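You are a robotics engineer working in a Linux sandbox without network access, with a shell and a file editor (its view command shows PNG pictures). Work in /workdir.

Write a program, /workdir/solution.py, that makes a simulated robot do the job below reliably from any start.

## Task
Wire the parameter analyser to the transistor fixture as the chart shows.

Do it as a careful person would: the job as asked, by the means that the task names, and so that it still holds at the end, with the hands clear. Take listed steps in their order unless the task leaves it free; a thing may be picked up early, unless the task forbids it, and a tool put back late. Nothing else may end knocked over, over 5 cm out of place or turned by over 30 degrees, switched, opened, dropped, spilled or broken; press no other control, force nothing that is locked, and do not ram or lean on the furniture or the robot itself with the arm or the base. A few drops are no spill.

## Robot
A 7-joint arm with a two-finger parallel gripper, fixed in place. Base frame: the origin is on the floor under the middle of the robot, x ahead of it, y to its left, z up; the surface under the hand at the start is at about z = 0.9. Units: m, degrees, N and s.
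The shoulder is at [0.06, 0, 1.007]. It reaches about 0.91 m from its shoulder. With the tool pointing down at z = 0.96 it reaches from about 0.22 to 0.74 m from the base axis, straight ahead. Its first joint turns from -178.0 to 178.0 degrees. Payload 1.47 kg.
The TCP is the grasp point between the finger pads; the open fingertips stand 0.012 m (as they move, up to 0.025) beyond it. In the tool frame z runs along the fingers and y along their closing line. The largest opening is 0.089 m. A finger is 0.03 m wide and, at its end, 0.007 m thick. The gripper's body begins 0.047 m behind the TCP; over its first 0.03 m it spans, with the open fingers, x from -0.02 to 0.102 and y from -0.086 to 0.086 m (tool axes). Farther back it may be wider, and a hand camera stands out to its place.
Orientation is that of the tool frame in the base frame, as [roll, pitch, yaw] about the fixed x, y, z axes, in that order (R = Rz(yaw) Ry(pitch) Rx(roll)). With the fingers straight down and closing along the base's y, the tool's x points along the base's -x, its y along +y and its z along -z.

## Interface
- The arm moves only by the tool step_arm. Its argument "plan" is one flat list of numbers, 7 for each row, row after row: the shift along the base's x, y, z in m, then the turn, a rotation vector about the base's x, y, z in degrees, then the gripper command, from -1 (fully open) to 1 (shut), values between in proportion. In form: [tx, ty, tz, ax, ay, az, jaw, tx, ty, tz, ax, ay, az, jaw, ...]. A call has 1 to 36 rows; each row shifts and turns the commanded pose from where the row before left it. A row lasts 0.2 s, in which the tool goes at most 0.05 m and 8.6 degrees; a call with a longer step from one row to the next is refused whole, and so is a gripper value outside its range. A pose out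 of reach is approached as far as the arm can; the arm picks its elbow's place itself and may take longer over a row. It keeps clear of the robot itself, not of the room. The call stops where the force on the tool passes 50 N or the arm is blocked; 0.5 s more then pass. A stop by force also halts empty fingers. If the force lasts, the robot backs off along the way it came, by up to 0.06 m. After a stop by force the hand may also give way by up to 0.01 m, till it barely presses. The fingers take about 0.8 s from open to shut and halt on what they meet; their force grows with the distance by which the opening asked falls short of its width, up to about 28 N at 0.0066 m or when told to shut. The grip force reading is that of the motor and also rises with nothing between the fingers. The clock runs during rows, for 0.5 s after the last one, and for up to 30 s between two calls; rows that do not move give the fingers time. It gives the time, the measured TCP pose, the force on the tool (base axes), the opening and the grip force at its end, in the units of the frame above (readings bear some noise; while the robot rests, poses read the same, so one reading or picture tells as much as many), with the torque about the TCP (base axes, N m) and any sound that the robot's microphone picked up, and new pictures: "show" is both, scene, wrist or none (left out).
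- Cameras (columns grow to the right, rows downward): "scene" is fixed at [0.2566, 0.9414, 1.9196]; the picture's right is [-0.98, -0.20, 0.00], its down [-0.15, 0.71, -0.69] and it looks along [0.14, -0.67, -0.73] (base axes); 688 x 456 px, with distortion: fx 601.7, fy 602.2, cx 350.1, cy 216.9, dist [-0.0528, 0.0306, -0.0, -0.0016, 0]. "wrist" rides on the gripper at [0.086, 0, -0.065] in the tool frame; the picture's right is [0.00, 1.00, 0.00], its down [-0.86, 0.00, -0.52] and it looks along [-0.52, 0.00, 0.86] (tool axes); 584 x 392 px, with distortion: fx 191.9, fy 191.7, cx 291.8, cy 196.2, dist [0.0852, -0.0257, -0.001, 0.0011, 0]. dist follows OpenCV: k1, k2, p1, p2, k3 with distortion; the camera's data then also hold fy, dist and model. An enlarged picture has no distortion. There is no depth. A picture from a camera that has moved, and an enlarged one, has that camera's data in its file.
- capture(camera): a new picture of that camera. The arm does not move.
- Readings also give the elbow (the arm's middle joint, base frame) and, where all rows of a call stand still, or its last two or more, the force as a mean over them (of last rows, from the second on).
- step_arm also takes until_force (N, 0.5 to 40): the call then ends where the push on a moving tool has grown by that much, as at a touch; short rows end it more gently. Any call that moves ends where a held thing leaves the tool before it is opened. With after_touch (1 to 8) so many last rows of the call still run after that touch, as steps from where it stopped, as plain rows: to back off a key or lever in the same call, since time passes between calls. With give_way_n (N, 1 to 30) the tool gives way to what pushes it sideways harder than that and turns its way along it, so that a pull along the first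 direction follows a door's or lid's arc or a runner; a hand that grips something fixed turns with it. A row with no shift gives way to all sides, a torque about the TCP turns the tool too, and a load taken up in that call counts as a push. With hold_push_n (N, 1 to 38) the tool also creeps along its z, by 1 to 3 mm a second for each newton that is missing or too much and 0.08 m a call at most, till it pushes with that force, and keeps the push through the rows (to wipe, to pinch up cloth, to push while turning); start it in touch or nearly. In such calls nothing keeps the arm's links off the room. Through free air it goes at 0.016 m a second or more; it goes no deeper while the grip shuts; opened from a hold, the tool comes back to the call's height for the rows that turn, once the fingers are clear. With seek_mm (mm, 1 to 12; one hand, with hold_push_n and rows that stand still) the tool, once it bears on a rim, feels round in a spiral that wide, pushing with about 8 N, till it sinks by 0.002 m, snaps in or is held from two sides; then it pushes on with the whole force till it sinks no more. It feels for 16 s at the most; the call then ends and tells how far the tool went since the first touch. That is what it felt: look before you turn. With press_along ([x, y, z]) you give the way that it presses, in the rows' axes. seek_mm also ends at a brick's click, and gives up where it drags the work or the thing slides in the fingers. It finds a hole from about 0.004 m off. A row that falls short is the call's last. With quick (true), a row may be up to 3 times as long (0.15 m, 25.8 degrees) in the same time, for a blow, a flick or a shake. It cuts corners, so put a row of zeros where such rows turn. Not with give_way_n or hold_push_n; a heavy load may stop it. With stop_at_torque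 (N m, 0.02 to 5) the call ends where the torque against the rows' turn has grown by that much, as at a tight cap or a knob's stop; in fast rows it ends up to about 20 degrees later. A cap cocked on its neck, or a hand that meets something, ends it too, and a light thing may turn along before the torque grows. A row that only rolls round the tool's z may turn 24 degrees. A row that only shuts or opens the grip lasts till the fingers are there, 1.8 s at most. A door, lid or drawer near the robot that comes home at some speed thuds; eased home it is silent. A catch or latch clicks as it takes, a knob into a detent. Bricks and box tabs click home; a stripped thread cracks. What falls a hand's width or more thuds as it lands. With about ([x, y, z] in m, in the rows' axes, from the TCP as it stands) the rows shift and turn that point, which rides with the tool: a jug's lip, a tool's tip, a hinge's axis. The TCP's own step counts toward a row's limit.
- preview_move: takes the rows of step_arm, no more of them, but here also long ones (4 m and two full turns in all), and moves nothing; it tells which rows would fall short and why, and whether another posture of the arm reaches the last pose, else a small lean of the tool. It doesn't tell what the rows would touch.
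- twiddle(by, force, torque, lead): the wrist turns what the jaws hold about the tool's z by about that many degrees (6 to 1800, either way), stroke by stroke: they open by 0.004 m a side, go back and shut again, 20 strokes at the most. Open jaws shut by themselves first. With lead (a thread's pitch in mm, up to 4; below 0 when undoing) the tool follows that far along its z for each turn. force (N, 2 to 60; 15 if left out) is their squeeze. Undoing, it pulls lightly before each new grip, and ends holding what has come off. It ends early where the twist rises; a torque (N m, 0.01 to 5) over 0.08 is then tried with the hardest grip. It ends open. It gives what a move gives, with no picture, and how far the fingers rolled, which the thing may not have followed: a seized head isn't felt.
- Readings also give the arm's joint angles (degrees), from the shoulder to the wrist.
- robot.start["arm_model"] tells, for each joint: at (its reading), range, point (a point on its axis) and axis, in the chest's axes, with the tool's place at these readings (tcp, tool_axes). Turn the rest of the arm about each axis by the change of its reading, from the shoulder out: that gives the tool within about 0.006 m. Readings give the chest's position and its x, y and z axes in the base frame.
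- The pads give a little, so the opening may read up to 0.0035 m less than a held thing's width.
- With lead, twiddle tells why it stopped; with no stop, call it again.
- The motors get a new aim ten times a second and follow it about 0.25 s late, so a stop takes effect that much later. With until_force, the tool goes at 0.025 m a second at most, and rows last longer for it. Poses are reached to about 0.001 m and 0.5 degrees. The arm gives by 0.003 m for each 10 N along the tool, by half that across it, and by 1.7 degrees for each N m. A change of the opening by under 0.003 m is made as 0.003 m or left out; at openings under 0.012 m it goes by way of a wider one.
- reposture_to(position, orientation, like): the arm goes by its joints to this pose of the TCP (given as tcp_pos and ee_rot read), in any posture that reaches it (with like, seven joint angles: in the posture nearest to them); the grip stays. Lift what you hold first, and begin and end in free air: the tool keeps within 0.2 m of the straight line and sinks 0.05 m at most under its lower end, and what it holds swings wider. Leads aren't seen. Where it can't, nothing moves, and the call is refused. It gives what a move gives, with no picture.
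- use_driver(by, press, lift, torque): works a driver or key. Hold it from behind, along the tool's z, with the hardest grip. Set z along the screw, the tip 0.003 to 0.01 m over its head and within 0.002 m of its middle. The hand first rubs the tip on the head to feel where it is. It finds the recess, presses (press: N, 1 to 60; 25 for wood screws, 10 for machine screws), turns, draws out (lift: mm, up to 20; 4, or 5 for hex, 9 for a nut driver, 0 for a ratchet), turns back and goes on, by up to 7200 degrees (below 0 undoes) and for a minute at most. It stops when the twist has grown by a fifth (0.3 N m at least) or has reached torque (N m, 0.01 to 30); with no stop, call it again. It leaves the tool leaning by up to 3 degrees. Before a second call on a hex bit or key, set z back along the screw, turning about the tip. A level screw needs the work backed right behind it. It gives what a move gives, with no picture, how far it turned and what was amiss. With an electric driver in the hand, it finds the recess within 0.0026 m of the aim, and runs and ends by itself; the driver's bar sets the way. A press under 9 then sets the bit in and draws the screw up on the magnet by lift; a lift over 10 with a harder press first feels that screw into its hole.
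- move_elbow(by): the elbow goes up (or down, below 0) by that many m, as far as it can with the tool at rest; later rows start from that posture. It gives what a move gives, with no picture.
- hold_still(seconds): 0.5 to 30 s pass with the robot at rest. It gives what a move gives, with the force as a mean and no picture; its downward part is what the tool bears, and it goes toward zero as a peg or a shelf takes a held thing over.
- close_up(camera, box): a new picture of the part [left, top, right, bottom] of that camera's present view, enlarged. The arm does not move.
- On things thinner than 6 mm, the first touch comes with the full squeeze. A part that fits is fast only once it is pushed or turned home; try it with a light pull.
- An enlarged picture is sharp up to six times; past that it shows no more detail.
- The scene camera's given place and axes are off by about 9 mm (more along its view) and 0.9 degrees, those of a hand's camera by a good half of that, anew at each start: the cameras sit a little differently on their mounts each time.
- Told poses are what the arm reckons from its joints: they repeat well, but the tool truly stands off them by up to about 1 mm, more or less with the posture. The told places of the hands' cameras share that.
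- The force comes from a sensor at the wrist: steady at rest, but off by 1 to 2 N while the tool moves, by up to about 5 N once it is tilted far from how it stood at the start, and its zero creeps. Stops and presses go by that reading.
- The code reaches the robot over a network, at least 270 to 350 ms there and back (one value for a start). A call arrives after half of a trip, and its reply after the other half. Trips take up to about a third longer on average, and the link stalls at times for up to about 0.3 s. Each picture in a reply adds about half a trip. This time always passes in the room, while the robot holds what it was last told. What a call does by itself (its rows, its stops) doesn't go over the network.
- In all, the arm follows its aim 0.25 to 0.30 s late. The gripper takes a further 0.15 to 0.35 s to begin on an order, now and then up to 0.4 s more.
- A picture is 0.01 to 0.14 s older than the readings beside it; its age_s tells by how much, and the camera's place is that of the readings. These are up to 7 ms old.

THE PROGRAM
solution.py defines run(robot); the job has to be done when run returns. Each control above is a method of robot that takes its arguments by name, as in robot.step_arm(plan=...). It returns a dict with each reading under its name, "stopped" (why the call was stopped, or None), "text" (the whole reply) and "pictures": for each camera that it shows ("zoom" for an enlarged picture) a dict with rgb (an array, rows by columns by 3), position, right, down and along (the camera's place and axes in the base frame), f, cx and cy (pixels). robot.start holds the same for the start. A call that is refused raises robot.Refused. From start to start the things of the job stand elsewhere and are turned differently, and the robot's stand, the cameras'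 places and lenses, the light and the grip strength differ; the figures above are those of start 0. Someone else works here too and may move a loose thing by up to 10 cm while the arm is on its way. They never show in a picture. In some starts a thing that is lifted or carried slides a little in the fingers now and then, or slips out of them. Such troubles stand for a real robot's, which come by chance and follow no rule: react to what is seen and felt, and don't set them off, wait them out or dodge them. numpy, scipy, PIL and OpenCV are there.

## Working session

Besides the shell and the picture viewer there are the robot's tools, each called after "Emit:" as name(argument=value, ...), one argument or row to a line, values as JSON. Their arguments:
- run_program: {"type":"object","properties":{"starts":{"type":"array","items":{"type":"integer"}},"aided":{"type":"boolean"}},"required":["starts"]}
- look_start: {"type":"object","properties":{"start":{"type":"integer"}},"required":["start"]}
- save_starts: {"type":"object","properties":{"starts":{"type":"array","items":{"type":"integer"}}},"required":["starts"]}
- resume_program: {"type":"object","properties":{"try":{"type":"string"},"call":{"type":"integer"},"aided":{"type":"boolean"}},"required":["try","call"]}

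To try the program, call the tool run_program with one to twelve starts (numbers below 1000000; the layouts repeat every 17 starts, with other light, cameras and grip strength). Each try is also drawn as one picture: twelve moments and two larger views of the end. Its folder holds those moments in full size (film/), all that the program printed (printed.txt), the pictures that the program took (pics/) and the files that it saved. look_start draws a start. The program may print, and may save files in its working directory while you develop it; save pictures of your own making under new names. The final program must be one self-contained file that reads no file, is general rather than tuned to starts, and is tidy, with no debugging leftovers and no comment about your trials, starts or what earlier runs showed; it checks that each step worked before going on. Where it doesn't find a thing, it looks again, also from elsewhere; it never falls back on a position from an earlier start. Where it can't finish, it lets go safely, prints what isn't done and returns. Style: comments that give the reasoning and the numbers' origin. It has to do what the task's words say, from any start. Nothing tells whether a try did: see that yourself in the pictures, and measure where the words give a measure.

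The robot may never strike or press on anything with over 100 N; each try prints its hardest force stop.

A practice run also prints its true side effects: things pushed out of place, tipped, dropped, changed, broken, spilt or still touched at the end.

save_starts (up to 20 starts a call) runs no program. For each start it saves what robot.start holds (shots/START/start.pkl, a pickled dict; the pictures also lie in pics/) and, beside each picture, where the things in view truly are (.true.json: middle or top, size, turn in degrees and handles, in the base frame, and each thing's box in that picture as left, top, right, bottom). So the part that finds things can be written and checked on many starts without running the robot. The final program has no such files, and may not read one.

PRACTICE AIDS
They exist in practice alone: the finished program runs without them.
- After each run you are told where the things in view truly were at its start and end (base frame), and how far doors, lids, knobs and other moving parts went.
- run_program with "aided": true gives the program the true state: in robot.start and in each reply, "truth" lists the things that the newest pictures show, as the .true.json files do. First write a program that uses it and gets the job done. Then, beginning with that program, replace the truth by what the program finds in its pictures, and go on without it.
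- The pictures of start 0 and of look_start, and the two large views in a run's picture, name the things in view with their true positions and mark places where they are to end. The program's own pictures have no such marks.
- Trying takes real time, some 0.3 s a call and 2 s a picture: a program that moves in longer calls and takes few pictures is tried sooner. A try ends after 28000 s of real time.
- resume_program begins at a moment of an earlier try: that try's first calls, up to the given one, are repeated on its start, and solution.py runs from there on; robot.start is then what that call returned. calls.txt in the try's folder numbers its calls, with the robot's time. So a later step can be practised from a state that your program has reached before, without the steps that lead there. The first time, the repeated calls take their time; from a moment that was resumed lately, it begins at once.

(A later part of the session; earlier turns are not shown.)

```bash
cd /workdir && ls && wc -l src/*.py && cat mk.sh && cat src/f_handle.py
```

```text
__pycache__
ba1.py
bak
dv.py
e_cord.py
e_free.py
e_lift.py
e_main.py
e_pad.py
e_peel.py
e_res.py
e_step.py
e_survey.py
e_tip.py
e_under.py
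e_x.py
exp1.py
exp2.py
exp3.py
exp4.py
exp5.py
ih.py
k2.py
kin.py
lg.py
lib.py
m1.py
m2.py
m3.py
mk.sh
mont.py
old_f_work.py
old_g_free_prop.py
old_h_free_one.py
old_h_free_two.py
pics
pu.py
runs
shots
sm.py
solution.py
src
start0
t1.py
t10.py
t11.py
t12.py
t13.py
t14.py
t15.py
t16.py
t17.py
t18.py
t19.py
t2.py
t20.py
t21.py
t22.py
t23.py
t24.py
t25.py
t26.py
t27.py
t28.py
t29.py
t3.py
t30.py
t31.py
t32.py
t33.py
t34.py
t35.py
t36.py
t37.py
t38.py
t39.py
t4.py
t40.py
t41.py
t5.py
t6.py
t7.py
t8.py
t9.py
t_find.py
v
  131 src/a_geometry.py
  206 src/b_arm.py
  183 src/c_boxes.py
  123 src/d_bench.py
   27 src/dev.py
  214 src/e_plugs.py
  413 src/f_handle.py
  261 src/g_wire.py
  179 src/h_free.py
  122 src/i_chart.py
   32 src/j_main.py
 1891 total
#!/bin/sh
# usage: mk.sh [experiment.py]  (dev build) ; mk.sh final
cd /workdir
if [ "$1" = final ]; then cat src/[a-z]_*.py > solution.py; else cat src/[a-z]_*.py src/dev.py $1 > solution.py; fi
python3 -m py_compile solution.py && wc -l solution.py
# ---------------------------------------------------------------- handling leads on the table

# The hand takes a lying plug leaning this far toward its pin. Turned by a right angle, it then
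# leans 40 degrees the other way with the pin down, and the cord leaves freely beside the fingers.
PICK_TILT = 50
# The finger corner that is lowest in that lean, and the place along the plug where it goes.
FINGER_CORNER, CORNER_ALONG = np.array([-0.015, 0.0, 0.024]), -0.010
# What the opening reads with a plug gripped squarely, with one gripped anyhow, and with a cord.
SQUARE_HOLD, ANY_HOLD, CORD_HOLD = (0.0115, 0.0142), (0.010, 0.03), (0.0012, 0.0045)
# A free lead drags with under 1 N and the reading strays by 2 N; a box turns from 6 N on.
MOST_PULL = 4.5
# Straight up, a cord under a box's edge may be pulled harder: 17 N take the box's weight off it.
MOST_LIFT = 21
# A plug nearer than this to the line of the boxes' faces may have its cord under their edge.
TUCKED = 0.04
# How far a plug can lie from the socket of its other end with some slack left in the 0.6 m cord.
TETHER = 0.48


class Grasp:
    """A way to take what lies at a point of the table: the hand leans by tilt toward the azimuth,
    is rolled about that direction, and sets its lowest corner down this far along from the point."""

    def __init__(self, point, azimuth, tilt=PICK_TILT, roll=0, opening=0.022, along=CORNER_ALONG):
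        self.point, self.azimuth, self.tilt, self.roll = point, azimuth, tilt, roll
        self.opening, self.along = opening, along

    def pose(self, height=0.0, point=None, swing=0.0):
        """The tool's pose at this height over the grasp, or over another point and swung round."""
        way = heading(self.azimuth + swing)
        axes = turn(way, self.roll) @ lean(self.azimuth + swing, self.tilt)
        # Rolled, one finger's outer edge meets the table first.
        height += (self.opening / 2 + 0.007) * abs(np.sin(np.radians(self.roll)))
        return (self.point if point is None else point) + self.along * way + UP * height - axes @ FINGER_CORNER, axes

    def meets(self, points, margin=0.0015):
        """Which of these points lie in the fingers or between them."""
        place, axes = self.pose()
        x, y, z = np.abs((points - place) @ axes[:, 0]), np.abs((points - place) @ axes[:, 1]), (points - place) @ axes[:, 2]
        return np.any([(x < wide + margin) & (y < outer + margin) & (z < end + margin)
                       for _, wide, _, outer, _, end in hand_blocks(self.opening)[:2]], axis=0)


class Handler(Bench):
    """Finds leads on the table, takes them up and lays them down. side is +1 for left, -1 for right."""

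    def __init__(self, arm):
        super().__init__(arm)
        self.map = None
        # What the last close look showed of the other leads: their plugs, and points of their cords.
        self.plugs_near, self.cords_near = [], np.zeros((0, 3))
        self.tried_places, self.failed_grasps, self.false_plugs = [], [], []
        self.lost_at = arm.tcp

    def on_table(self, point):
        return np.r_[point[:2], self.table]

    def room(self, points):
        """Level distance from the nearer box."""
        return np.min([box.outside(points) for box in self.boxes], axis=0)

    def in_front(self, points):
        """Distance in front of the line of the nearer box's face."""
        analyser, fixture = self.boxes
        return -BOX_FRONT - np.where(analyser.outside(points) < fixture.outside(points),
                                     analyser.local(points)[..., 0], fixture.local(points)[..., 0])

    def beyond(self, points):
        """Distance outward from the boxes' outer sides, below 0 within their span."""
        analyser, fixture = self.boxes
        return np.maximum(analyser.local(points)[..., 1], -fixture.local(points)[..., 1]) - BOX_HALF_WIDTH

    def seated_ends(self, colour):
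        return [(box, index) for box in self.boxes for index, plugged in box.plugged.items() if plugged == colour]

    def tries(self, point, within=0.015):
        """How often a lead has been taken at this point; if it lies there still, another way is due."""
        return sum(np.linalg.norm((point - place)[:2]) < within for place in self.tried_places)

    def clearance(self, pose, opening):
        """How far the hand in this pose keeps from the boxes and the plugs that stand in them."""
        points = pose[0] + np.vstack([block_points(block, 0.01) for block in hand_blocks(opening)]) @ pose[1].T
        gaps = []
        for box in self.boxes:
            over = box.local(points)[:, 2]
            gaps.append(np.maximum(box.outside(points), over).min())
            for index in box.plugged:
                aside = np.linalg.norm((points - box.socket(index))[:, :2], axis=1)
                gaps.append(np.maximum(aside - 0.009, over - STANDING_HEIGHT).min())
        return min(gaps)

    def can_go(self, *poses):
        return self.chain.strain(self.arm.joints, poses, self.table) < 1

    def stage(self, *poses):
        """Take, high over the bench, the posture from which these poses go best; True if there is one."""
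        start = self.high_pose(azimuth_of(poses[0][1][:, 0]))
        strain, joints = self.chain.best_posture([start, *poses], self.table)
        log('strain', strain)
        return strain < 1 and self.arm.reposture(*start, joints)

    def withdraw(self):
        """Let go and lift the hand clear of everything."""
        arm = self.arm
        if arm.opening == 0.0:
            arm.grip(arm.width + 0.011)
        arm.shift(UP * max(self.table + 0.24 - arm.place[2], 0.0))

    def persist(self, step, attempts):
        """Repeat a step until it goes through; True if it did."""
        for _ in range(attempts):
            try:
                step()
                return True
            except Trouble as trouble:
                log('TROUBLE', trouble)
                self.withdraw()
        return False

    # -------- looking

    def overlook(self, aside=0.0):
        """From above: check the boxes, and map the table with a sharper picture of each half."""
        self.arm.opening = 0.012
        self.go_over()
        self.arm.move(self.high_pose(self.azimuth, aside))
        view = self.arm.look()
        if self.follow_boxes(view):
            self.arm.move(self.high_pose(self.azimuth, aside))
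            view = self.arm.look()
        level = UP * (self.table + PLUG_WIDTH / 2)
        halves = [self.arm.look_at([self.ahead * ahead + self.left * left * side + level
                                    for ahead in (0.26, 0.68) for left in (-0.03, 0.57)]) for side in (1, -1)]
        self.map = Patch([view, *halves], level_grid(self.ahead * 0.5 + level, self.azimuth, 0.32, 0.62, 0.0015), self.hidden)

    def mapped_plugs(self, colour):
        """What the map shows of this colour's plugs in front of the boxes or beside them, best first."""
        # A stretch of cord scores about 0.5, tape on the floor up to 0.65, and a plug over 0.7.
        least = np.where(self.map.on_bench(0.01), 0.5, 0.68)
        return [plug for plug in find_plugs(self.map, colour, 0.002, 0.5)
                if plug.score > self.map.at(least, plug.centre) and self.room(plug.centre) < 0.45
                and self.in_front(plug.centre) > -(BOX_FRONT + BOX_BACK) * (self.beyond(plug.centre) > 0)]

    def look_down(self, point, azimuth, half, then=()):
        """The table round a point from close above, in a posture that suits the poses to come; or None."""
        point = self.on_table(point) + UP * 0.008
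        for toward, tilt, after in ((azimuth, 0, then), (azimuth, 0, ()), (self.azimuth, 0, ()), (self.azimuth, 25, ())):
            # The fingertips show just below the picture's middle, so the aim is a little short.
            aim = point - 0.012 * heading(toward)
            pose = camera_pose(aim - max(0.21, 2.2 * half) * lean(toward, tilt)[:, 2], toward, tilt)
            if self.clearance(pose, 0.012) > 0.015 and self.stage(pose, *after) and self.arm.move(pose):
                grid = level_grid(point, toward, half, 1.45 * half, half / 120)
                view = self.arm.look_at(grid[::len(grid) - 1, ::grid.shape[1] - 1])
                self.arm.take_reading(view)
                return Patch([view], grid, self.hidden)
        return None

    def plugs_in(self, patch, colour):
        """The plugs of this colour in a close look; black and white ones must show their pin."""
        plugs = [plug for plug in find_plugs(patch, colour, 0.0007, 0.6 if colour in HUES else 0.5)
                 if colour in HUES or patch.shows_pin(plug)]
        # A plug's relief and cord, with their shadow, can pass for a second plug that points backward.
        return [plug for rank, plug in enumerate(plugs)
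                if all(np.linalg.norm(plug.centre - better.point(-0.03)) > 0.025 for better in plugs[:rank])]

    def is_tucked(self, plug):
        return self.in_front(plug.centre) < TUCKED and self.tries(plug.centre) < 3

    def locate(self, colour, side, then):
        """A lying plug of this colour, seen from close by, or None. A tucked one comes first, since
        pulling at its other end would jam it against a box; then the one on this side."""
        def merit(plug):
            doubts = sum(other.colour == colour and np.linalg.norm(other.centre - plug.centre) < 0.02 for other in self.false_plugs)
            return (min(plug.score, 0.75) + 0.15 * side * (plug.centre @ self.left) + 0.2 * self.is_tucked(plug) * (plug.score > 0.6)
                    + 0.3 * self.map.at(bench, plug.centre) - 0.15 * doubts)

        for aside in (0.0, 0.2 * side, -0.2 * side):
            self.overlook(aside)
            bench = self.map.on_bench(0.0)
            plugs = self.mapped_plugs(colour)
            log('rough', [(p.centre, round(p.azimuth, 1), round(p.score, 2)) for p in plugs[:4]])
            for rough in sorted(plugs, key=merit, reverse=True)[:3]:
                patch = self.look_down(rough.centre, rough.azimuth, 0.06, then(rough))
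                found = [plug for plug in (self.plugs_in(patch, colour) if patch else [])
                         if np.linalg.norm(plug.centre - rough.centre) < 0.035]
                log('close', [(p.centre, round(p.azimuth, 1), round(p.score, 2)) for p in found[:2]])
                if found:
                    self.plugs_near = [plug for other in COLOURS for plug in self.plugs_in(patch, other)
                                       if np.linalg.norm(plug.centre - found[0].centre) > 0.008]
                    self.cords_near = patch.foreign(colour)
                    log('others', [(p.colour, p.centre, round(p.azimuth, 1), round(p.score, 2)) for p in self.plugs_near])
                    return found[0]
                self.false_plugs.append(rough)
                self.withdraw()
        return None

    # -------- taking

    def promising(self, grasp):
        """Whether the hand has room for a grasp, and none like it has failed."""
        tops = [np.c_[plug.top()[:, :2], np.minimum(plug.top()[:, 2], self.table + PLUG_WIDTH)] for plug in self.plugs_near]
        return (self.clearance(grasp.pose(), grasp.opening) > 0.005 and not any(grasp.meets(top).any() for top in tops)
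                and not any(np.linalg.norm(grasp.point - other.point) < 0.005 and abs(wrap(grasp.azimuth - other.azimuth)) < 15
                            for other in self.failed_grasps))

    def crowding(self, grasp):
        """About how many millimetres of other leads' cords lie under the fingertips or between them."""
        points = self.cords_near * [1, 1, 0] + UP * (self.table + CORD_WIDTH)
        return len(np.unique(np.rint(points[grasp.meets(points)] * 1000), axis=0)) / (CORD_WIDTH * 1000)

    def plug_grasps(self, plug, firm):
        """Grasps of a plug, best first. One that lies skew to the fingers squares itself as they shut.
        A firm grasp is good for plugging in; the others hold less, but do to move the plug."""
        def awkwardness(choice):
            flip, tilt, roll, skew = choice
            # Rolled far, one finger only catches the plug's upper edge.
            return flip / 180 + abs(tilt - PICK_TILT) / 60 + (roll / 7) ** 2 + abs(skew) / 10

        choices = (product([0], [PICK_TILT], [0], range(-30, 31, 10)) if firm
                   else product((0, 180), (60, PICK_TILT, 30, 15, 0), (0, 10, -10, 15, -15, 20, -20), range(-40, 41, 10)))
        for flip, tilt, roll, skew in sorted(choices, key=awkwardness):
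            for opening in (0.022, 0.019):
                yield Grasp(self.on_table(plug.centre), plug.azimuth + flip + skew, tilt, roll, opening + 0.0004 * abs(skew))

    def cord_grasp(self, colour, near, apart=0.0):
        """A pinch of this colour's cord as near to a point as there is room, but this far from it; or None."""
        self.go_over()
        patch = self.look_down(near, self.azimuth, 0.11)
        if not patch:
            return None
        self.plugs_near, self.cords_near = [], patch.foreign(colour)
        choices = []
        for point, azimuth in list(zip(*find_cord(patch, colour)))[::6]:
            distance = np.linalg.norm((point - near)[:2])
            for flip in (0, 180) if distance > apart and self.room(point) > 0.02 else ():
                grasp = Grasp(self.on_table(point), azimuth + flip, 0, 0, 0.013, FINGER_CORNER[0])
                # Another cord under the fingertips would hold them off the table.
                choices.append((distance + 0.01 * min(self.crowding(grasp), 12) + 0.1 * self.tries(point)
                                + abs(wrap(grasp.azimuth - self.azimuth)) * 1e-4, grasp))
        for cost, grasp in sorted(choices, key=lambda choice: choice[0]):
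            if self.promising(grasp) and self.can_go(grasp.pose(0.07), grasp.pose()):
                log('cord grasp', grasp.point, grasp.azimuth, 'cost', cost, len(choices))
                return grasp
        return None

    def take(self, grasp, hold, flatten=False):
        """Feel for the table, shut the fingers and check the opening; gives the view at that moment."""
        arm = self.arm
        log('take', grasp.point, 'az', round(grasp.azimuth), 'tilt', grasp.tilt, 'roll', grasp.roll, 'open', grasp.opening, 'crowding', round(self.crowding(grasp), 1))
        self.tried_places.append(grasp.point)
        arm.opening = grasp.opening
        if arm.move(grasp.pose(0.07), grasp.pose(0.022)):
            arm.move(grasp.pose(-0.005), step=0.003, until_force=3)
        landed = (arm.tcp - grasp.pose()[0])[2]
        log('landed', round(landed * 1000, 1))
        # On a neighbouring cord the fingers still reach the plug; on a plug they don't.
        if landed < 0.007:
            # A cord that lies close beside the plug would come along, so the fingers shut above it.
            low = landed < 0.003 and hold is not CORD_HOLD
            raised = low and (flatten or self.crowding(grasp) > 3)
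            arm.shift(UP * (0.0007 + CORD_WIDTH * raised))
            arm.grip(0.0, show="wrist")
            if arm.width > hold[1] and low and not raised:
                arm.grip(grasp.opening)
                arm.shift(UP * CORD_WIDTH)
                arm.grip(0.0, show="wrist")
            log('width', arm.width)
            if hold[0] < arm.width < hold[1]:
                if flatten:
                    # A plug that stands nose-down on its bent cord turns flat between the pads.
                    before = arm.tcp
                    arm.shift(-UP * 0.008, step=0.001, until_force=7, show="wrist")
                    log('flattened', ((before - arm.tcp)[2] * 1000).round(1), arm.force)
                view = View(arm.reply["pictures"]["wrist"], arm.mount)
                if flatten:
                    arm.shift(UP * 0.004)
                return view
        self.failed_grasps.append(grasp)
        raise Trouble("the fingers did not get hold of the lead")

    def carry(self, *poses, step=0.025, **options):
        """Move with a lead in the fingers; True if nothing stopped the arm."""
        arrived = self.arm.move(*poses, step=step, **options)
        if self.arm.width < CORD_HOLD[0]:
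            self.lost_at = self.arm.tcp
            raise Trouble("the lead slipped out")
        return arrived

    def draw(self, *poses):
        """Carry a lead that may catch on something; False if it did, and then the pull is eased."""
        start = self.arm.place
        if self.carry(*poses, step=0.02, until_force=MOST_PULL):
            return True
        log('caught', self.arm.force, self.arm.tcp)
        back = (start - self.arm.place) * [1, 1, 0]
        self.arm.shift(back * 0.01 / max(np.linalg.norm(back), 0.01))
        return False

    def lay_down(self, grasp, point, swing=0.0):
        """Set the held lead down at a point, or short of it where its cord comes taut."""
        self.draw(grasp.pose(0.03, point, swing))
        self.arm.shift(UP * (grasp.pose(-0.003)[0] - self.arm.place)[2], step=0.004, until_force=2.5)
        self.withdraw()

    # -------- making room

    def free_place(self, plug, azimuth):
        """The least cluttered place nearby for a plug that is to lie at this azimuth."""
        grid, cell = self.map.grid, self.map.cell
        down, right = cell * np.mgrid[-30:31, -30:31]
        c, s = np.cos(np.radians(azimuth - self.map.azimuth)), np.sin(np.radians(azimuth - self.map.azimuth))
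        window = np.float32((np.abs(down * c + right * s) < 0.035) & (np.abs(down * s - right * c) < 0.02))
        cover = np.maximum(self.map.anything(), 0.3 * ~self.map.seen)
        clutter = cv2.filter2D(np.float32(cover), -1, window / window.sum())
        way = (grid - plug.centre) * [1, 1, 0]
        distance = np.linalg.norm(way, axis=-1)
        # The hand needs 9 cm in front of the boxes.
        allowed = self.map.on_bench(0.06) & (distance > 0.04) & (self.in_front(grid) > 0.09) & (self.in_front(grid) < 0.24)
        allowed &= self.beyond(grid) < max(self.beyond(plug.centre), 0.04)
        for box, index in self.seated_ends(plug.colour):
            allowed &= np.linalg.norm((grid - box.socket(index))[..., :2], axis=-1) < TETHER
        # Pushed backward, the cord would buckle and tip the plug.
        cost = 3 * clutter + distance + 1.5 * np.maximum(-way @ heading(azimuth), 0) + 10 * ~allowed
        return self.on_table(grid[np.unravel_index(np.argmin(cost), cost.shape)])

    def peel(self, grasp):
        """Peel a held lead out from under a box's edge. The slant of the taut cord shows where it is
        pinched; pulled from right above that place, it comes out bit by bit and the box stays."""
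        arm, axes = self.arm, grasp.pose()[1]
        self.draw(grasp.pose(0.03))
        zero, onward, heaved = arm.force, None, 0.0
        # A cord is 0.6 m long, and the higher the hand goes, the more it drags the other plug.
        top = ceiling = self.table + 0.4
        for _ in range(30):
            pull, rise, limit = zero - arm.force, UP * 0.05, 6
            if np.linalg.norm(pull) > 1.5:
                way, held = pull / np.linalg.norm(pull), arm.place + axes[:, 2] * 0.018
                length = (held[2] - self.table) / max(way[2], 0.3)
                pinch = self.on_table(held - length * way)
                onward = -self.left * np.sign(way @ self.left) if onward is None else onward
                # A little in front of the pinch and beyond it, the bend rolls along the edge.
                place = arm.place + pinch - held + length * (0.97 * UP + 0.1 * (onward - self.ahead))
                place[2] = min(place[2], ceiling)
                while self.clearance((place, axes), PLUG_WIDTH) < 0.008:
                    place -= 0.005 * self.ahead
                log('peel', 'pull', pull.round(1), 'pinch', pinch, 'room', self.room(pinch).round(3), 'length', round(length, 3), 'heaved', round(heaved, 3))
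                if self.can_go((place, axes)):
                    self.carry((place, axes), step=0.01, until_force=6)
                top = min(arm.place[2] + 0.1, ceiling)
                if way[2] > 0.9 and abs(self.room(pinch)) < 0.03:
                    rise, limit = (UP + onward / 2) * 0.02, MOST_LIFT - np.linalg.norm(zero - arm.force)
            start = arm.place
            # A cord that stays tight while it rises is lifting the box.
            if start[2] > top - 0.005 or heaved > 0.04 or not self.can_go((start + rise, axes)):
                break
            self.carry((start + rise, axes), step=0.004 if limit > 6 else 0.01, until_force=max(limit, 1))
            heaved += (arm.place - start)[2] * (np.linalg.norm(zero - arm.force) > 10)
        log('peeled', arm.place, (zero - arm.force).round(1))

    def relocate(self, plug):
        """Move a plug to where the hand can take it firmly: by its body, or else by its cord."""
        # It lies best along the bench, pointing away from where the rest of its lead is.
        seated = [box for box, _ in self.seated_ends(plug.colour)]
        side = (1 if seated[0] is self.boxes[1] else -1) if seated else np.sign(wrap(plug.azimuth - self.azimuth))
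        error = wrap(self.azimuth + 90 * side - plug.azimuth)
        swing = np.clip(error - np.clip(error, -15, 15), -75, 75)
        place = self.free_place(plug, plug.azimuth + swing)
        log('relocate to', place, 'swing', swing, 'failures', self.tries(plug.centre))
        grasps = filter(self.promising, self.plug_grasps(plug, False))
        for grasp in islice(grasps, 30 if self.tries(plug.centre) % 3 < 2 else 0):
            poses = grasp.pose(0.07), grasp.pose(), grasp.pose(0.03, place, swing)
            if self.can_go(*poses) or self.stage(*poses):
                self.take(grasp, ANY_HOLD)
                break
        else:
            self.withdraw()
            self.tried_places.append(plug.centre)
            grasp = self.cord_grasp(plug.colour, plug.point(-0.02), 0.035)
            if not grasp:
                self.withdraw()
                return self.haul(plug.colour)
            self.take(grasp, CORD_HOLD)
            # Near its plug the cord is stiff enough to take the plug along.
            place, swing = self.on_table(grasp.point + place - plug.centre), 0.0
        # Straight out from the boxes first, so as not to cut a corner.
        out = grasp.point - self.ahead * max(0.06 - self.in_front(grasp.point), 0.0)
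        if not self.draw(grasp.pose(0.006), grasp.pose(0.02, out), grasp.pose(0.03, place, swing)):
            self.peel(grasp)
        self.lay_down(grasp, place, swing)

    def haul(self, colour):
        """Draw a lead into the open by its cord, when its plug is hidden, lies on a box or hangs off
        the table; False if no place is left at which to try that."""
        anchors = [box.socket(index) for box, index in self.seated_ends(colour)] or [box.centre for box in self.boxes]
        goal = self.on_table(np.mean(anchors, axis=0) - self.ahead * (BOX_FRONT + 0.17))
        points = find_cord(self.map, colour)[0]
        points = points[(self.in_front(points) > 0.05) & (self.map.at(self.map.on_bench(0.04), points) > 0.5)]
        # What is farthest from the goal is nearest to the loose end. Places that led to nothing are passed over.
        points = [point for point in points if not self.tries(point, 0.05)]
        if not points:
            return False
        self.tried_places.append(max(points, key=lambda point: min(np.linalg.norm(point - goal), TETHER)))
        grasp = self.cord_grasp(colour, self.tried_places[-1])
        if not grasp:
            return False
        self.take(grasp, CORD_HOLD)
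        # Held high, the cord draws its plug over whatever else stands on the box.
        if not self.draw(grasp.pose(0.04), grasp.pose(0.14, (grasp.point + goal) / 2), grasp.pose(0.1, goal)):
            self.peel(grasp)
        self.lay_down(grasp, goal)
        return True
```

```bash
cd /workdir && cat src/g_wire.py
```

```text
# ---------------------------------------------------------------- plugging in

# Where the pin's tip stands in the tool frame after a firm grasp, and how deep it goes when seated.
USUAL_TIP, SEATED_DEPTH = np.array([0.0125, 0.0, 0.0495]), 0.0135
# A plug that runs true clicks home at 10 to 19 N. From about 34 N it slides in the fingers, and the
# bent arm would drive them onto the box; so a plug that resists is gripped anew, not forced.
PUSH_LIMITS = (19, 22, 26)
# The arm yields about half a millimetre for each newton; a little less is safe to correct by.
YIELD = np.array([0.00025, 0.00025, 0.00045])
# Where to try for the hole (mm along the hand and aside). It draws in a pin from 2 mm off.
PROBES = ((0.5, 0), (3.5, 0), (-2.5, 0), (1.5, 2.2), (1.5, -2.2), (6.5, 0), (-5.5, 0), (9.5, 0), (-8.5, 0))


class Wirer(Handler):
    """Takes plugs to their sockets."""

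    def __init__(self, arm):
        super().__init__(arm)
        # Leads that have been held upright for long; their cords keep the bend.
        self.bent = set()

    def routes(self, grasp, box, index, tip=USUAL_TIP):
        """Poses that bring a plug from its grasp to just over a socket: the short way round, then the long."""
        swing = wrap(self.azimuth - grasp.azimuth)
        for way in (1, -1) if swing < 0 else (-1, 1):
            # Twenty degrees off square keep the last joint off its stop.
            axes = lean(box.azimuth + 160 * way, PICK_TILT - 90)
            over = box.socket(index) - axes @ tip
            front = over + UP * 0.07 - heading(box.azimuth) * 0.12
            turning = [grasp.pose(0.12, self.on_table(front - 0.05 * self.ahead), swing + way * angle)
                       for angle in (0, 90) if way * swing > 0]
            yield [grasp.pose(0.04), *turning, (front, axes), (over + UP * 0.07, axes), (over + UP * 0.014, axes)]

    def push(self, zero, limit, top):
        """Push the held plug down step by step; top is the hand's height with the pin on the box's top.
        Gives 'seated', 'stuck' or 'missed'."""
        arm = self.arm
        square = arm.axes
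        arm.shift(-UP * 0.022, step=0.003, until_force=2.5)
        record, rocked = [], False
        for _ in range(18):
            if not rocked and (arm.force - zero)[2] > 13:
                # A pin that is a little askew binds; rocking it round lets it find its line.
                rocked, pivot = True, arm.place + arm.axes @ USUAL_TIP + UP * 0.006
                tilts = [turn(heading(way), 2.0) for way in range(0, 361, 45)] + [np.eye(3)]
                arm.move(*[(pivot + tilt @ (arm.place - pivot), tilt @ arm.axes) for tilt in tilts], step=0.001)
                record.append('R')
            else:
                # The arm bends under the push. Following the side force and undoing the turn keep the pin square.
                bent = Rotation.from_matrix(square @ arm.tool_axes.T).as_rotvec(degrees=True)
                arm.send([np.r_[(arm.force - zero) * YIELD * [1, 1, 0] - UP * 0.0025, 0.8 * bent]])
            force, depth = (arm.force - zero)[2], top - arm.tcp[2]
            record.append(f"{depth * 1000:.1f}:{force:.0f}({np.hypot(*(arm.force - zero)[:2]):.0f})")
            # In its socket the pin goes 4 mm deep at once, and 8 mm by about 10 N.
            missed = force > (8 if depth < 0.0025 else 15) and depth < 0.006
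            if "snap" in arm.heard or missed or force > limit or depth > SEATED_DEPTH + 0.006 or arm.width < SQUARE_HOLD[0]:
                break
        # Take the strain out of the arm, short of pulling at the plug.
        for _ in range(2):
            arm.move((arm.place + (arm.force - zero - UP * 2) * YIELD, square), step=0.01)
        result = "seated" if "snap" in arm.heard else "missed" if missed else "stuck"
        log('push', result, *record)
        return result

    def seat(self, tip, box, index):
        """Get the plug that is held over a socket into it: 'seated', or what went wrong."""
        arm, axes, back = self.arm, self.arm.axes, heading(box.azimuth)
        # Between the pads the plug can be out of place only along the hand.
        along = np.cross(axes[:, 1], UP)
        along *= np.sign(along @ back)
        aside = np.cross(UP, along)
        zero, arm.heard = arm.force, ""

        def pin_at(offset, height):
            return box.socket(index) + offset + UP * height - axes @ tip, axes

        def lift(height):
            self.carry((np.r_[arm.place[:2], pin_at(0.0, height)[0][2]], axes), step=0.005)

        def go_exactly(pose):
            self.carry(pose, step=0.01)
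            arm.take_reading(arm.look())
            arm.move(pose, step=0.005)

        # A touch on the top tells how far the pin reaches; a plug that has slid far is taken anew.
        self.carry(pin_at(back * 0.018, 0.009))
        arm.move(pin_at(back * 0.018, -0.008), step=0.002, until_force=3)
        longer = (arm.tcp - pin_at(back * 0.018, 0.0)[0])[2]
        log('touch', round(longer * 1000, 1))
        if not -0.005 < longer < 0.007:
            return "it sits badly in the fingers"
        tip = tip - UP @ axes * longer
        for sweep in (0.0, -0.04, 0.022):
            if sweep:
                # A cord across the socket keeps the plug from seating; the pin brushes it aside.
                lift(0.01)
                self.carry(*[pin_at(-back * np.sign(sweep) * 0.018, height) for height in (0.01, 0.0015)], step=0.005)
                self.carry(pin_at(back * sweep, 0.0015), step=0.005, until_force=3)
                log('swept', sweep)
            for ahead, left in PROBES:
                lift(0.006)
                go_exactly(pin_at((ahead * along + left * aside) / 1000, 0.006))
                result = self.push(zero, PUSH_LIMITS[0], pin_at(0.0, 0.0)[0][2])
                if result != "missed":
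                    break
            for limit in PUSH_LIMITS[1:]:
                if result == "stuck" and arm.width > SQUARE_HOLD[0]:
                    # Let go, the plug stands up straight in its socket, about 10 mm deep.
                    arm.grip(0.021)
                    tip = USUAL_TIP
                    go_exactly(pin_at(0.0, -0.0095))
                    arm.grip(0.0)
                    result = self.push(zero, limit, pin_at(0.0, 0.0)[0][2])
            if result != "stuck":
                break
        return result

    def way_in(self, pose):
        """The poses by which the open hand comes to a plug that stands in a socket."""
        place, axes = pose
        return [(place - axes[:, 2] * 0.11 + UP * 0.09, axes), (place - axes[:, 2] * 0.05, axes)]

    def insert(self, grasp, route, tip, box, index):
        """Seat the held plug in its socket and leave it there; if it won't go, lay it back."""
        arm, passed, result = self.arm, [], None
        for pose in route:
            if not self.draw(pose):
                result = "its lead is caught"
            elif arm.width > SQUARE_HOLD[1]:
                result = "it is skew in the fingers"
            if result:
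                break
            passed.append(pose)
        else:
            result = self.seat(tip, box, index)
            if result == "seated":
                arm.grip(0.024)
                arm.move(*self.way_in((arm.place, route[-1][1]))[::-1])
                return
            self.carry((np.r_[arm.place[:2], route[-2][0][2]], route[-2][1]), step=0.01)
        for pose in passed[:len(route) - 1][::-1]:
            self.draw(pose)
        if result == "its lead is caught":
            self.peel(grasp)
        self.lay_down(grasp, grasp.point)
        raise Trouble(f"the plug did not go into the {box.name}: {result}")

    def unplug(self, box, index):
        """Pull a plug out again and draw its lead across the bench, away from where the other plug was lost."""
        arm, (analyser, fixture) = self.arm, self.boxes
        side = 1 if fixture.outside(self.lost_at) < analyser.outside(self.lost_at) else -1
        grasp = Grasp(self.on_table((analyser if side > 0 else fixture).point(-0.27, side * 0.19)), self.azimuth + 90 * side)
        for _, *route in self.routes(grasp, box, index):
            seated = (route[-1][0] - UP * (0.014 + SEATED_DEPTH), route[-1][1])
            if self.stage(*self.way_in(seated), seated, *route[::-1], grasp.pose(0.3), grasp.pose()):
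                break
        else:
            raise Trouble(f"the plug in the {box.name} is out of reach")
        arm.opening = 0.024
        if arm.move(*self.way_in(seated)) and arm.move(seated, step=0.005, until_force=6):
            arm.grip(0.0)
        if not ANY_HOLD[0] < arm.width < SQUARE_HOLD[1]:
            raise Trouble(f"the plug in the {box.name} was not gripped")
        self.bent.add(box.plugged.pop(index))
        self.carry(route[-1], step=0.003)
        log('unplugged', arm.heard, arm.force)
        for pose in (*route[-2::-1], grasp.pose(0.3)):
            self.draw(pose)
        self.lay_down(grasp, grasp.point)

    def connect(self, colour, box, index):
        """One attempt to get one of this lead's plugs into a socket, or at least nearer to that."""
        def foreseen(plug):
            grasp = next(self.plug_grasps(plug, True))
            return [grasp.pose(), *next(self.routes(grasp, box, index))]

        plug = self.locate(colour, 1 if box is self.boxes[0] else -1, foreseen)
        if not plug:
            if not self.haul(colour):
                if not self.seated_ends(colour):
                    raise Trouble(f"the {colour} lead was not found")
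                self.unplug(*self.seated_ends(colour)[0])
            return
        ready = not (self.is_tucked(plug) or self.tries(plug.centre) % 4)
        grasps = list(filter(self.promising, self.plug_grasps(plug, True))) if ready else []
        for way, grasp in product((0, 1), grasps):
            if self.can_go(grasp.pose(0.07), grasp.pose(), *list(self.routes(grasp, box, index))[way]):
                break
        else:
            return self.relocate(plug)
        view = self.take(grasp, SQUARE_HOLD, colour in self.bent)
        tip = grasp.point + PIN_TIP * heading(grasp.azimuth) + UP * PLUG_WIDTH / 2
        tip = (tip - view.tcp) @ view.tool_axes * [1, 0, 1]
        log('tip', tip * 1000, 'way', way)
        self.bent.add(colour)
        self.insert(grasp, list(self.routes(grasp, box, index, tip))[way], tip, box, index)
        self.bent.remove(colour)
        box.plugged[index] = colour

    def wire(self, ends):
        """Make these connections (colour, box, socket) lead by lead; one that keeps resisting is left open."""
        for colour in dict.fromkeys(end[0] for end in ends):
            for attempt in range(14):
                still_open = [end for end in ends if end[0] == colour and end[2] not in end[1].plugged]
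                if still_open:
                    end = still_open[attempt // 7 % len(still_open)]
                    log('=====', colour, end[1].name, end[2])
                    self.persist(lambda: self.connect(*end), 1)

    def lying_plugs(self):
        """From a new map: the places of each colour's plugs on the bench."""
        self.overlook()
        bench = self.map.on_bench(0.0)
        return {colour: [plug.centre for plug in self.mapped_plugs(colour) if self.map.at(bench, plug.centre) > 0.5][:2]
                for colour in COLOURS}

    def layering(self):
        """For each lead, those that lie on top of it."""
        plugs = self.lying_plugs()
        # From nearer to the robot the fingers hide no cord. Eight close-ups show the crossings sharply.
        place, axes = self.high_pose(self.azimuth)
        self.arm.move((place - 0.12 * self.ahead, axes))
        middle = self.on_table(np.mean([box.point(-BOX_FRONT, 0.0) for box in self.boxes], axis=0))
        views = [self.arm.look_at([middle - self.ahead * (front + a) + self.left * (left + b) for a in (0, 0.19) for b in (0, 0.26)])
                 for front in (0.0, 0.18) for left in (-0.5, -0.25, 0.0, 0.25)]
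        on_top = cords_on_top(Patch(views, self.map.grid, self.hidden), plugs)
        log('on top', {k: v for k, v in on_top.items() if v}, 'unseen', [k for k, v in plugs.items() if len(v) < 2])
        return on_top

    def in_order(self, ends, on_top):
        """The connections lead by lead. Leads go from the boxes outward, so that no loose one gets
        buried; but each waits for those on top of it, which it would carry onto the boxes."""
        plugs = {colour: np.array(places or [np.zeros(3)]) for colour, places in self.lying_plugs().items()}
        order, met = [], set()

        def queue(colour):
            if colour not in met:
                met.add(colour)
                for upper in on_top[colour]:
                    queue(upper)
                order.append(colour)

        for colour in sorted(COLOURS, key=lambda colour: (not self.seated_ends(colour), self.in_front(plugs[colour]).mean())):
            queue(colour)
        log('order', order)
        # Of a lead's two ends, that one goes first which drags the other plug the least.
        return sorted(ends, key=lambda end: (order.index(end[0]), np.linalg.norm(plugs[end[0]] - end[1].socket(end[2]), axis=1).max()))

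    def inspect(self, box):
        """The sockets that have lost their plug; cords may hide one, so look from three sides."""
        empty = set()
        self.go_over()
        for aside in (0.0, 0.1, -0.1):
            self.arm.move(camera_pose(box.point(-0.22, aside) + UP * 0.24, box.azimuth, 28))
            view = self.arm.look_at(box.corners())
            # A bare socket matches by over 0.9, and one with a plug in it by under 0.8.
            empty |= {index for index in box.plugged if spot_socket(view, box.socket(index), 0.002)[1] > 0.85}
            log('stands', box.name, [round(spot_socket(view, box.socket(index), 0.002)[1], 2) for index in range(SOCKETS)])
        return empty
```

```bash
cd /workdir && cat src/a_geometry.py src/b_arm.py
```

```text
"""Wire the parameter analyser to the transistor fixture as the wiring chart shows."""
from itertools import combinations, islice, product

import cv2
import numpy as np
from scipy import ndimage
from scipy.optimize import least_squares
from scipy.spatial.transform import Rotation

UP = np.array([0.0, 0.0, 1.0])
MAX_OPENING = 0.089


class Trouble(Exception):
    """A step did not work; the text says which."""


# ---------------------------------------------------------------- geometry

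def heading(azimuth):
    """The level unit vector at this azimuth (degrees from the base's x)."""
    return np.array([np.cos(np.radians(azimuth)), np.sin(np.radians(azimuth)), 0.0])


def azimuth_of(vector):
    return float(np.degrees(np.arctan2(vector[1], vector[0])))


def wrap(angle):
    return (angle + 180.0) % 360.0 - 180.0


def turn(axis, angle):
    return Rotation.from_rotvec(np.asarray(axis, float) * angle, degrees=True).as_matrix()


def lean(azimuth, tilt):
    """Tool axes with the camera's side toward the azimuth and the fingers tilted that way."""
    a, t = heading(azimuth), np.radians(tilt)
    z = a * np.sin(t) - UP * np.cos(t)
    x = a * np.cos(t) + UP * np.sin(t)
    return np.column_stack([x, np.cross(z, x), z])


def level_grid(centre, azimuth, half_length, half_width, cell):
    """Points of a level patch, laid out as seen from above with the azimuth at the top."""
    rows, columns = (int(round(h / cell)) for h in (half_length, half_width))
    ahead = -cell * np.arange(-rows, rows + 1)[:, None, None]
    left = -cell * np.arange(-columns, columns + 1)[None, :, None]
    return centre + ahead * heading(azimuth) + left * heading(azimuth + 90)


def grid_point(grid, row, column):
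    return grid[0, 0] + row * (grid[1, 0] - grid[0, 0]) + column * (grid[0, 1] - grid[0, 0])


def peak(score):
    """Row, column (to a part of a cell, by a parabola) and value of a map's highest point."""
    i, j = np.unravel_index(np.argmax(score), score.shape)

    def offset(line, k):
        if not 0 < k < len(line) - 1:
            return 0.0
        bend = line[k - 1] - 2 * line[k] + line[k + 1]
        return 0.5 * (line[k - 1] - line[k + 1]) / bend if bend < 0 else 0.0

    return i + offset(score[:, j], i), j + offset(score[i], j), float(score[i, j])


def correlate(image, template, mask=None):
    """Normalised correlation; flat places, where it is undefined, count as no match."""
    score = cv2.matchTemplate(np.float32(image), np.float32(template), cv2.TM_CCOEFF_NORMED,
                              mask=None if mask is None else np.float32(mask))
    return np.where(np.abs(np.nan_to_num(score, nan=9.0)) <= 1.001, score, 0.0)


# ---------------------------------------------------------------- cameras

# The hand camera's place and axes (right, down, along) in the tool frame, from the data sheet.
CAMERA_PLACE = np.array([0.0861, 0.0, -0.0655])
CAMERA_SQUINT = 31.12
CAMERA_AXES = turn([0, 1, 0], -CAMERA_SQUINT) @ turn(UP, 90)


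class View:
    """A picture with its camera. mount is the true camera's shift and turn from the told one."""

    def __init__(self, picture, mount=np.zeros(6)):
        self.picture = picture
        self.rgb = picture["rgb"]
        self.focal = np.array([picture["f"], picture.get("fy", picture["f"])])
        self.middle = np.array([picture["cx"], picture["cy"]])
        self.dist = np.array(picture.get("dist", np.zeros(5)), float)
        told = np.column_stack([picture["right"], picture["down"], picture["along"]])
        told = Rotation.from_matrix(told).as_matrix()
        self.place = picture["position"] + told @ mount[:3]
        self.axes = told @ Rotation.from_rotvec(mount[3:]).as_matrix()
        # The told camera pose is steadier than the TCP reading, so it serves as the tool's pose.
        self.tool_axes = told @ CAMERA_AXES.T
        self.tcp = picture["position"] - self.tool_axes @ CAMERA_PLACE

    def project(self, points):
        local = (np.asarray(points) - self.place) @ self.axes
        depth = np.maximum(local[..., 2], 1e-6)
        x, y = local[..., 0] / depth, local[..., 1] / depth
        k1, k2, p1, p2, _ = self.dist
        r2 = x * x + y * y
        scale = 1 + k1 * r2 + k2 * r2 * r2
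        bent = np.stack([x * scale + 2 * p1 * x * y + p2 * (r2 + 2 * x * x),
                         y * scale + p1 * (r2 + 2 * y * y) + 2 * p2 * x * y], -1)
        # Beyond the picture's corners the distortion polynomial folds back.
        return np.where((r2 < 3.2)[..., None], bent * self.focal + self.middle, -1000.0)

    def ray(self, pixel):
        flat = (np.asarray(pixel, float) - self.middle) / self.focal
        x, y = cv2.undistortPoints(flat.reshape(1, 1, 2), np.eye(3), self.dist).ravel()
        return self.axes @ np.array([x, y, 1.0])

    def on_plane(self, pixel, point, normal=UP):
        ray = self.ray(pixel)
        return self.place + ray * ((point - self.place) @ normal) / (ray @ normal)

    def sample(self, points):
        """The colours seen at a grid of points, and which of them lie in the picture."""
        pixels = np.float32(self.project(points))
        limit = np.array(self.rgb.shape[1::-1]) - 2
        colours = cv2.remap(self.rgb, pixels[..., 0], pixels[..., 1], cv2.INTER_CUBIC,
                            borderMode=cv2.BORDER_REPLICATE)
        return np.float32(colours), ((pixels >= 1) & (pixels <= limit)).all(-1)


# ---------------------------------------------------------------- the arm

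class Arm:
    """Moves the tool through absolute poses; keeps the commanded pose, which the rows shift."""

    def __init__(self, robot):
        self.robot = robot
        self.reply = robot.start
        self.lens = robot.start["pictures"]["wrist"]
        self.mount = np.zeros(6)
        self.opening = robot.start["gripper_width"]
        self.heard = ""
        self.take_reading()

    def take_reading(self, view=None):
        """Go on from where the tool is. The readings' noise is about 1 mm at the fingertips,
        so before fine work this is done with a picture, whose pose has none."""
        self.place, self.axes = (view.tcp, view.tool_axes) if view else (self.tcp, self.tool_axes)

    @property
    def tcp(self):
        return np.array(self.reply["tcp_pos"])

    @property
    def tool_axes(self):
        return Rotation.from_euler("xyz", self.reply["ee_rot"], degrees=True).as_matrix()

    @property
    def force(self):
        return np.array(self.reply["wrist_force"])

    @property
    def width(self):
        return self.reply["gripper_width"]

    @property
    def joints(self):
        return np.array(self.reply["joint angles"])

    def send(self, rows, **options):
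        """Run rows of (shift, turn); True if they all ran."""
        jaw = float(np.clip(1 - 2 * self.opening / MAX_OPENING, -1, 1))
        for first in range(0, len(rows), 36):
            part = rows[first:first + 36]
            plan = [float(number) for row in part for number in (*row, jaw)]
            self.reply = self.robot.step_arm(plan=plan, **options)
            self.heard += str(self.reply.get("heard") or "")
            for row in part:
                self.place = self.place + row[:3]
                self.axes = Rotation.from_rotvec(row[3:], degrees=True).as_matrix() @ self.axes
            # Rows that fall short are not reported as a stop, but leave the tool elsewhere too.
            if self.reply["stopped"] or "out of reach" in self.reply["text"] or np.linalg.norm(self.tcp - self.place) > 0.04:
                self.take_reading()
                return False
        return True

    def move(self, *poses, step=0.04, **options):
        """Go straight from pose to pose (place, axes); True if nothing stopped the arm."""
        rows, place, axes = [], self.place, self.axes
        for next_place, next_axes in poses:
            shift = next_place - place
            rotation = Rotation.from_matrix(next_axes @ axes.T).as_rotvec(degrees=True)
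            count = int(np.ceil(max(np.linalg.norm(shift) / step, np.linalg.norm(rotation) / 8, 1)))
            rows += [np.r_[shift, rotation] / count] * count
            place, axes = next_place, next_axes
        return self.send(rows, **options)

    def shift(self, by, **options):
        return self.move((self.place + by, self.axes), **options)

    def grip(self, opening, **options):
        self.opening = opening
        self.send([np.zeros(6)], **options)

    def reposture(self, place, axes, joints):
        """Go by the joints, which also undoes any twisted posture; True if the arm could."""
        angles = Rotation.from_matrix(axes).as_euler("xyz", degrees=True)
        try:
            self.reply = self.robot.reposture_to(position=[float(v) for v in place],
                                                 orientation=[float(v) for v in angles],
                                                 like=[float(v) for v in joints])
        except self.robot.Refused:
            return False
        self.take_reading()
        return not self.reply["stopped"]

    def look(self):
        return View(self.robot.capture(camera="wrist")["pictures"]["wrist"], self.mount)

    def expected_view(self):
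        """The hand camera as it stands now, for aiming a close-up."""
        right, down, along = (self.tool_axes @ CAMERA_AXES).T
        place = self.tcp + self.tool_axes @ CAMERA_PLACE
        return View(dict(self.lens, position=place, right=right, down=down, along=along), self.mount)

    def look_at(self, points):
        """A close-up that holds these points, at most six times enlarged (no sharper beyond)."""
        pixels = self.expected_view().project(np.reshape(points, (-1, 3)))
        size = np.array(self.lens["rgb"].shape[1::-1], float)
        low, high = np.clip(pixels.min(0), 0, size), np.clip(pixels.max(0), 0, size)
        half = size / 2 * max(((high - low) / size).max(), 1 / 6)
        middle = np.clip((low + high) / 2, half, size - half)
        box = [int(round(v)) for v in (*(middle - half), *(middle + half))]
        return View(self.robot.close_up(camera="wrist", box=box)["pictures"]["zoom"], self.mount)


def camera_pose(place, azimuth, tilt):
    """The tool pose that puts the hand camera here, looking tilt degrees from straight down."""
    axes = lean(azimuth, tilt + CAMERA_SQUINT)
    return place - axes @ CAMERA_PLACE, axes


def hand_blocks(opening):
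    """The hand as blocks (x, y and z ranges in the tool frame), measured from pictures of it."""
    w = opening / 2
    finger = [(-0.016, 0.016, w, w + 0.007, -0.021, 0.024),
              (-0.008, 0.008, w, w + 0.014, -0.021, 0.013),
              (-0.014, 0.014, w, w + 0.018, -0.030, -0.016),
              (-0.007, 0.007, w, w + 0.035, -0.046, -0.028),
              (-0.008, 0.008, w, w + 0.053, -0.068, -0.042)]
    body = [(-0.025, 0.025, -0.053, 0.053, -0.080, -0.047),
            (-0.038, 0.038, -0.053, 0.053, -0.155, -0.080),
            (-0.058, -0.035, -0.013, 0.013, -0.126, -0.086),
            (0.020, 0.102, -0.020, 0.020, -0.095, -0.050),
            (-0.050, 0.050, -0.050, 0.050, -0.300, -0.155)]
    return finger + [(x0, x1, -y1, -y0, z0, z1) for x0, x1, y0, y1, z0, z1 in finger] + body


def block_points(block, spacing):
    spans = [np.linspace(low, high, int((high - low) / spacing) + 2) for low, high in np.reshape(block, (3, 2))]
    return np.stack(np.meshgrid(*spans), -1).reshape(-1, 3)


# The camera mast on the robot's own stand, and how far the elbow's middle must keep from it.
MAST, MAST_CLEARANCE = np.array([-0.095, 0.16]), 0.125


class Chain:
    """The arm's joints, to foresee the postures that a path will bring."""

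    def __init__(self, start):
        model = start["arm_model"]
        chest, chest_axes = np.array(start["chest position"]), np.array(start["chest axes"]).T
        self.zero, self.limits = np.array(model["at"]), np.array(model["range"])
        self.points = chest + np.array(model["point"]) @ chest_axes.T
        self.directions = np.array(model["axis"]) @ chest_axes.T
        self.tcp = chest + chest_axes @ model["tcp"]
        self.axes = chest_axes @ np.array(model["tool_axes"]).T

    def forward(self, joints):
        turns = Rotation.from_rotvec(self.directions * (joints - self.zero)[:, None], degrees=True).as_matrix()
        rotation, shift, points, directions = np.eye(3), np.zeros(3), [], []
        for point, direction, own in zip(self.points, self.directions, turns):
            points.append(rotation @ point + shift)
            directions.append(rotation @ direction)
            rotation = rotation @ own
            shift = points[-1] - rotation @ point
        return rotation @ self.tcp + shift, rotation @ self.axes, np.array(points), np.array(directions)

    def reach(self, joints, place, axes):
        """The joints for a pose by the least motion, which is how the arm chooses too; or None."""
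        for _ in range(25):
            tcp, tool, points, directions = self.forward(joints)
            error = np.r_[place - tcp, Rotation.from_matrix(axes @ tool.T).as_rotvec()]
            if np.abs(error).max() < 0.001:
                return joints
            jacobian = np.vstack([np.cross(directions, tcp - points).T, directions.T])
            change = jacobian.T @ np.linalg.solve(jacobian @ jacobian.T + 1e-4 * np.eye(6), error)
            joints = joints + np.degrees(change) * min(1.0, 0.3 / np.abs(change).max())
        return None

    def strain(self, joints, poses, floor):
        """How awkward the way through these poses is: under 1 it is safe, and 0 is easy."""
        worst = 0.0
        for place, axes in poses:
            tcp, tool = self.forward(joints)[:2]
            rotation = Rotation.from_matrix(axes @ tool.T).as_rotvec()
            count = int(max(np.linalg.norm(place - tcp) / 0.06, np.linalg.norm(rotation) / 0.25)) + 1
            for part in np.arange(1, count + 1) / count:
                joints = self.reach(joints, tcp + part * (place - tcp),
                                    Rotation.from_rotvec(part * rotation).as_matrix() @ tool)
                if joints is None:
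                    return np.inf
                elbow = self.forward(joints)[2][2:4]
                margin = np.minimum(joints - self.limits[:, 0], self.limits[:, 1] - joints).min()
                worst = max(worst, 1 - (margin - 6) / 24, 1 - (elbow[:, 2].min() - floor - 0.17) / 0.1,
                            1 - (np.linalg.norm(elbow[:, :2] - MAST, axis=1).min() - MAST_CLEARANCE) / 0.05)
        return worst

    def best_posture(self, poses, floor):
        """The strain and the joints of the best elbow swing to begin these poses with."""
        place, axes = poses[0]
        bearing = azimuth_of(place)
        roll = wrap(bearing - azimuth_of(axes[:, 0]))
        best = (np.inf, None)
        for swing in (0, 25, -25, 50, -50, 80, -80):
            joints = self.reach(np.array([bearing + swing, -30, -swing, 100, 0, 80, roll]), place, axes)
            if joints is not None:
                strain = self.strain(joints, poses, floor) + abs(swing) / 500
                if strain < best[0]:
                    best = (strain, joints)
            if best[0] < 0.25:
                break
        return best
```

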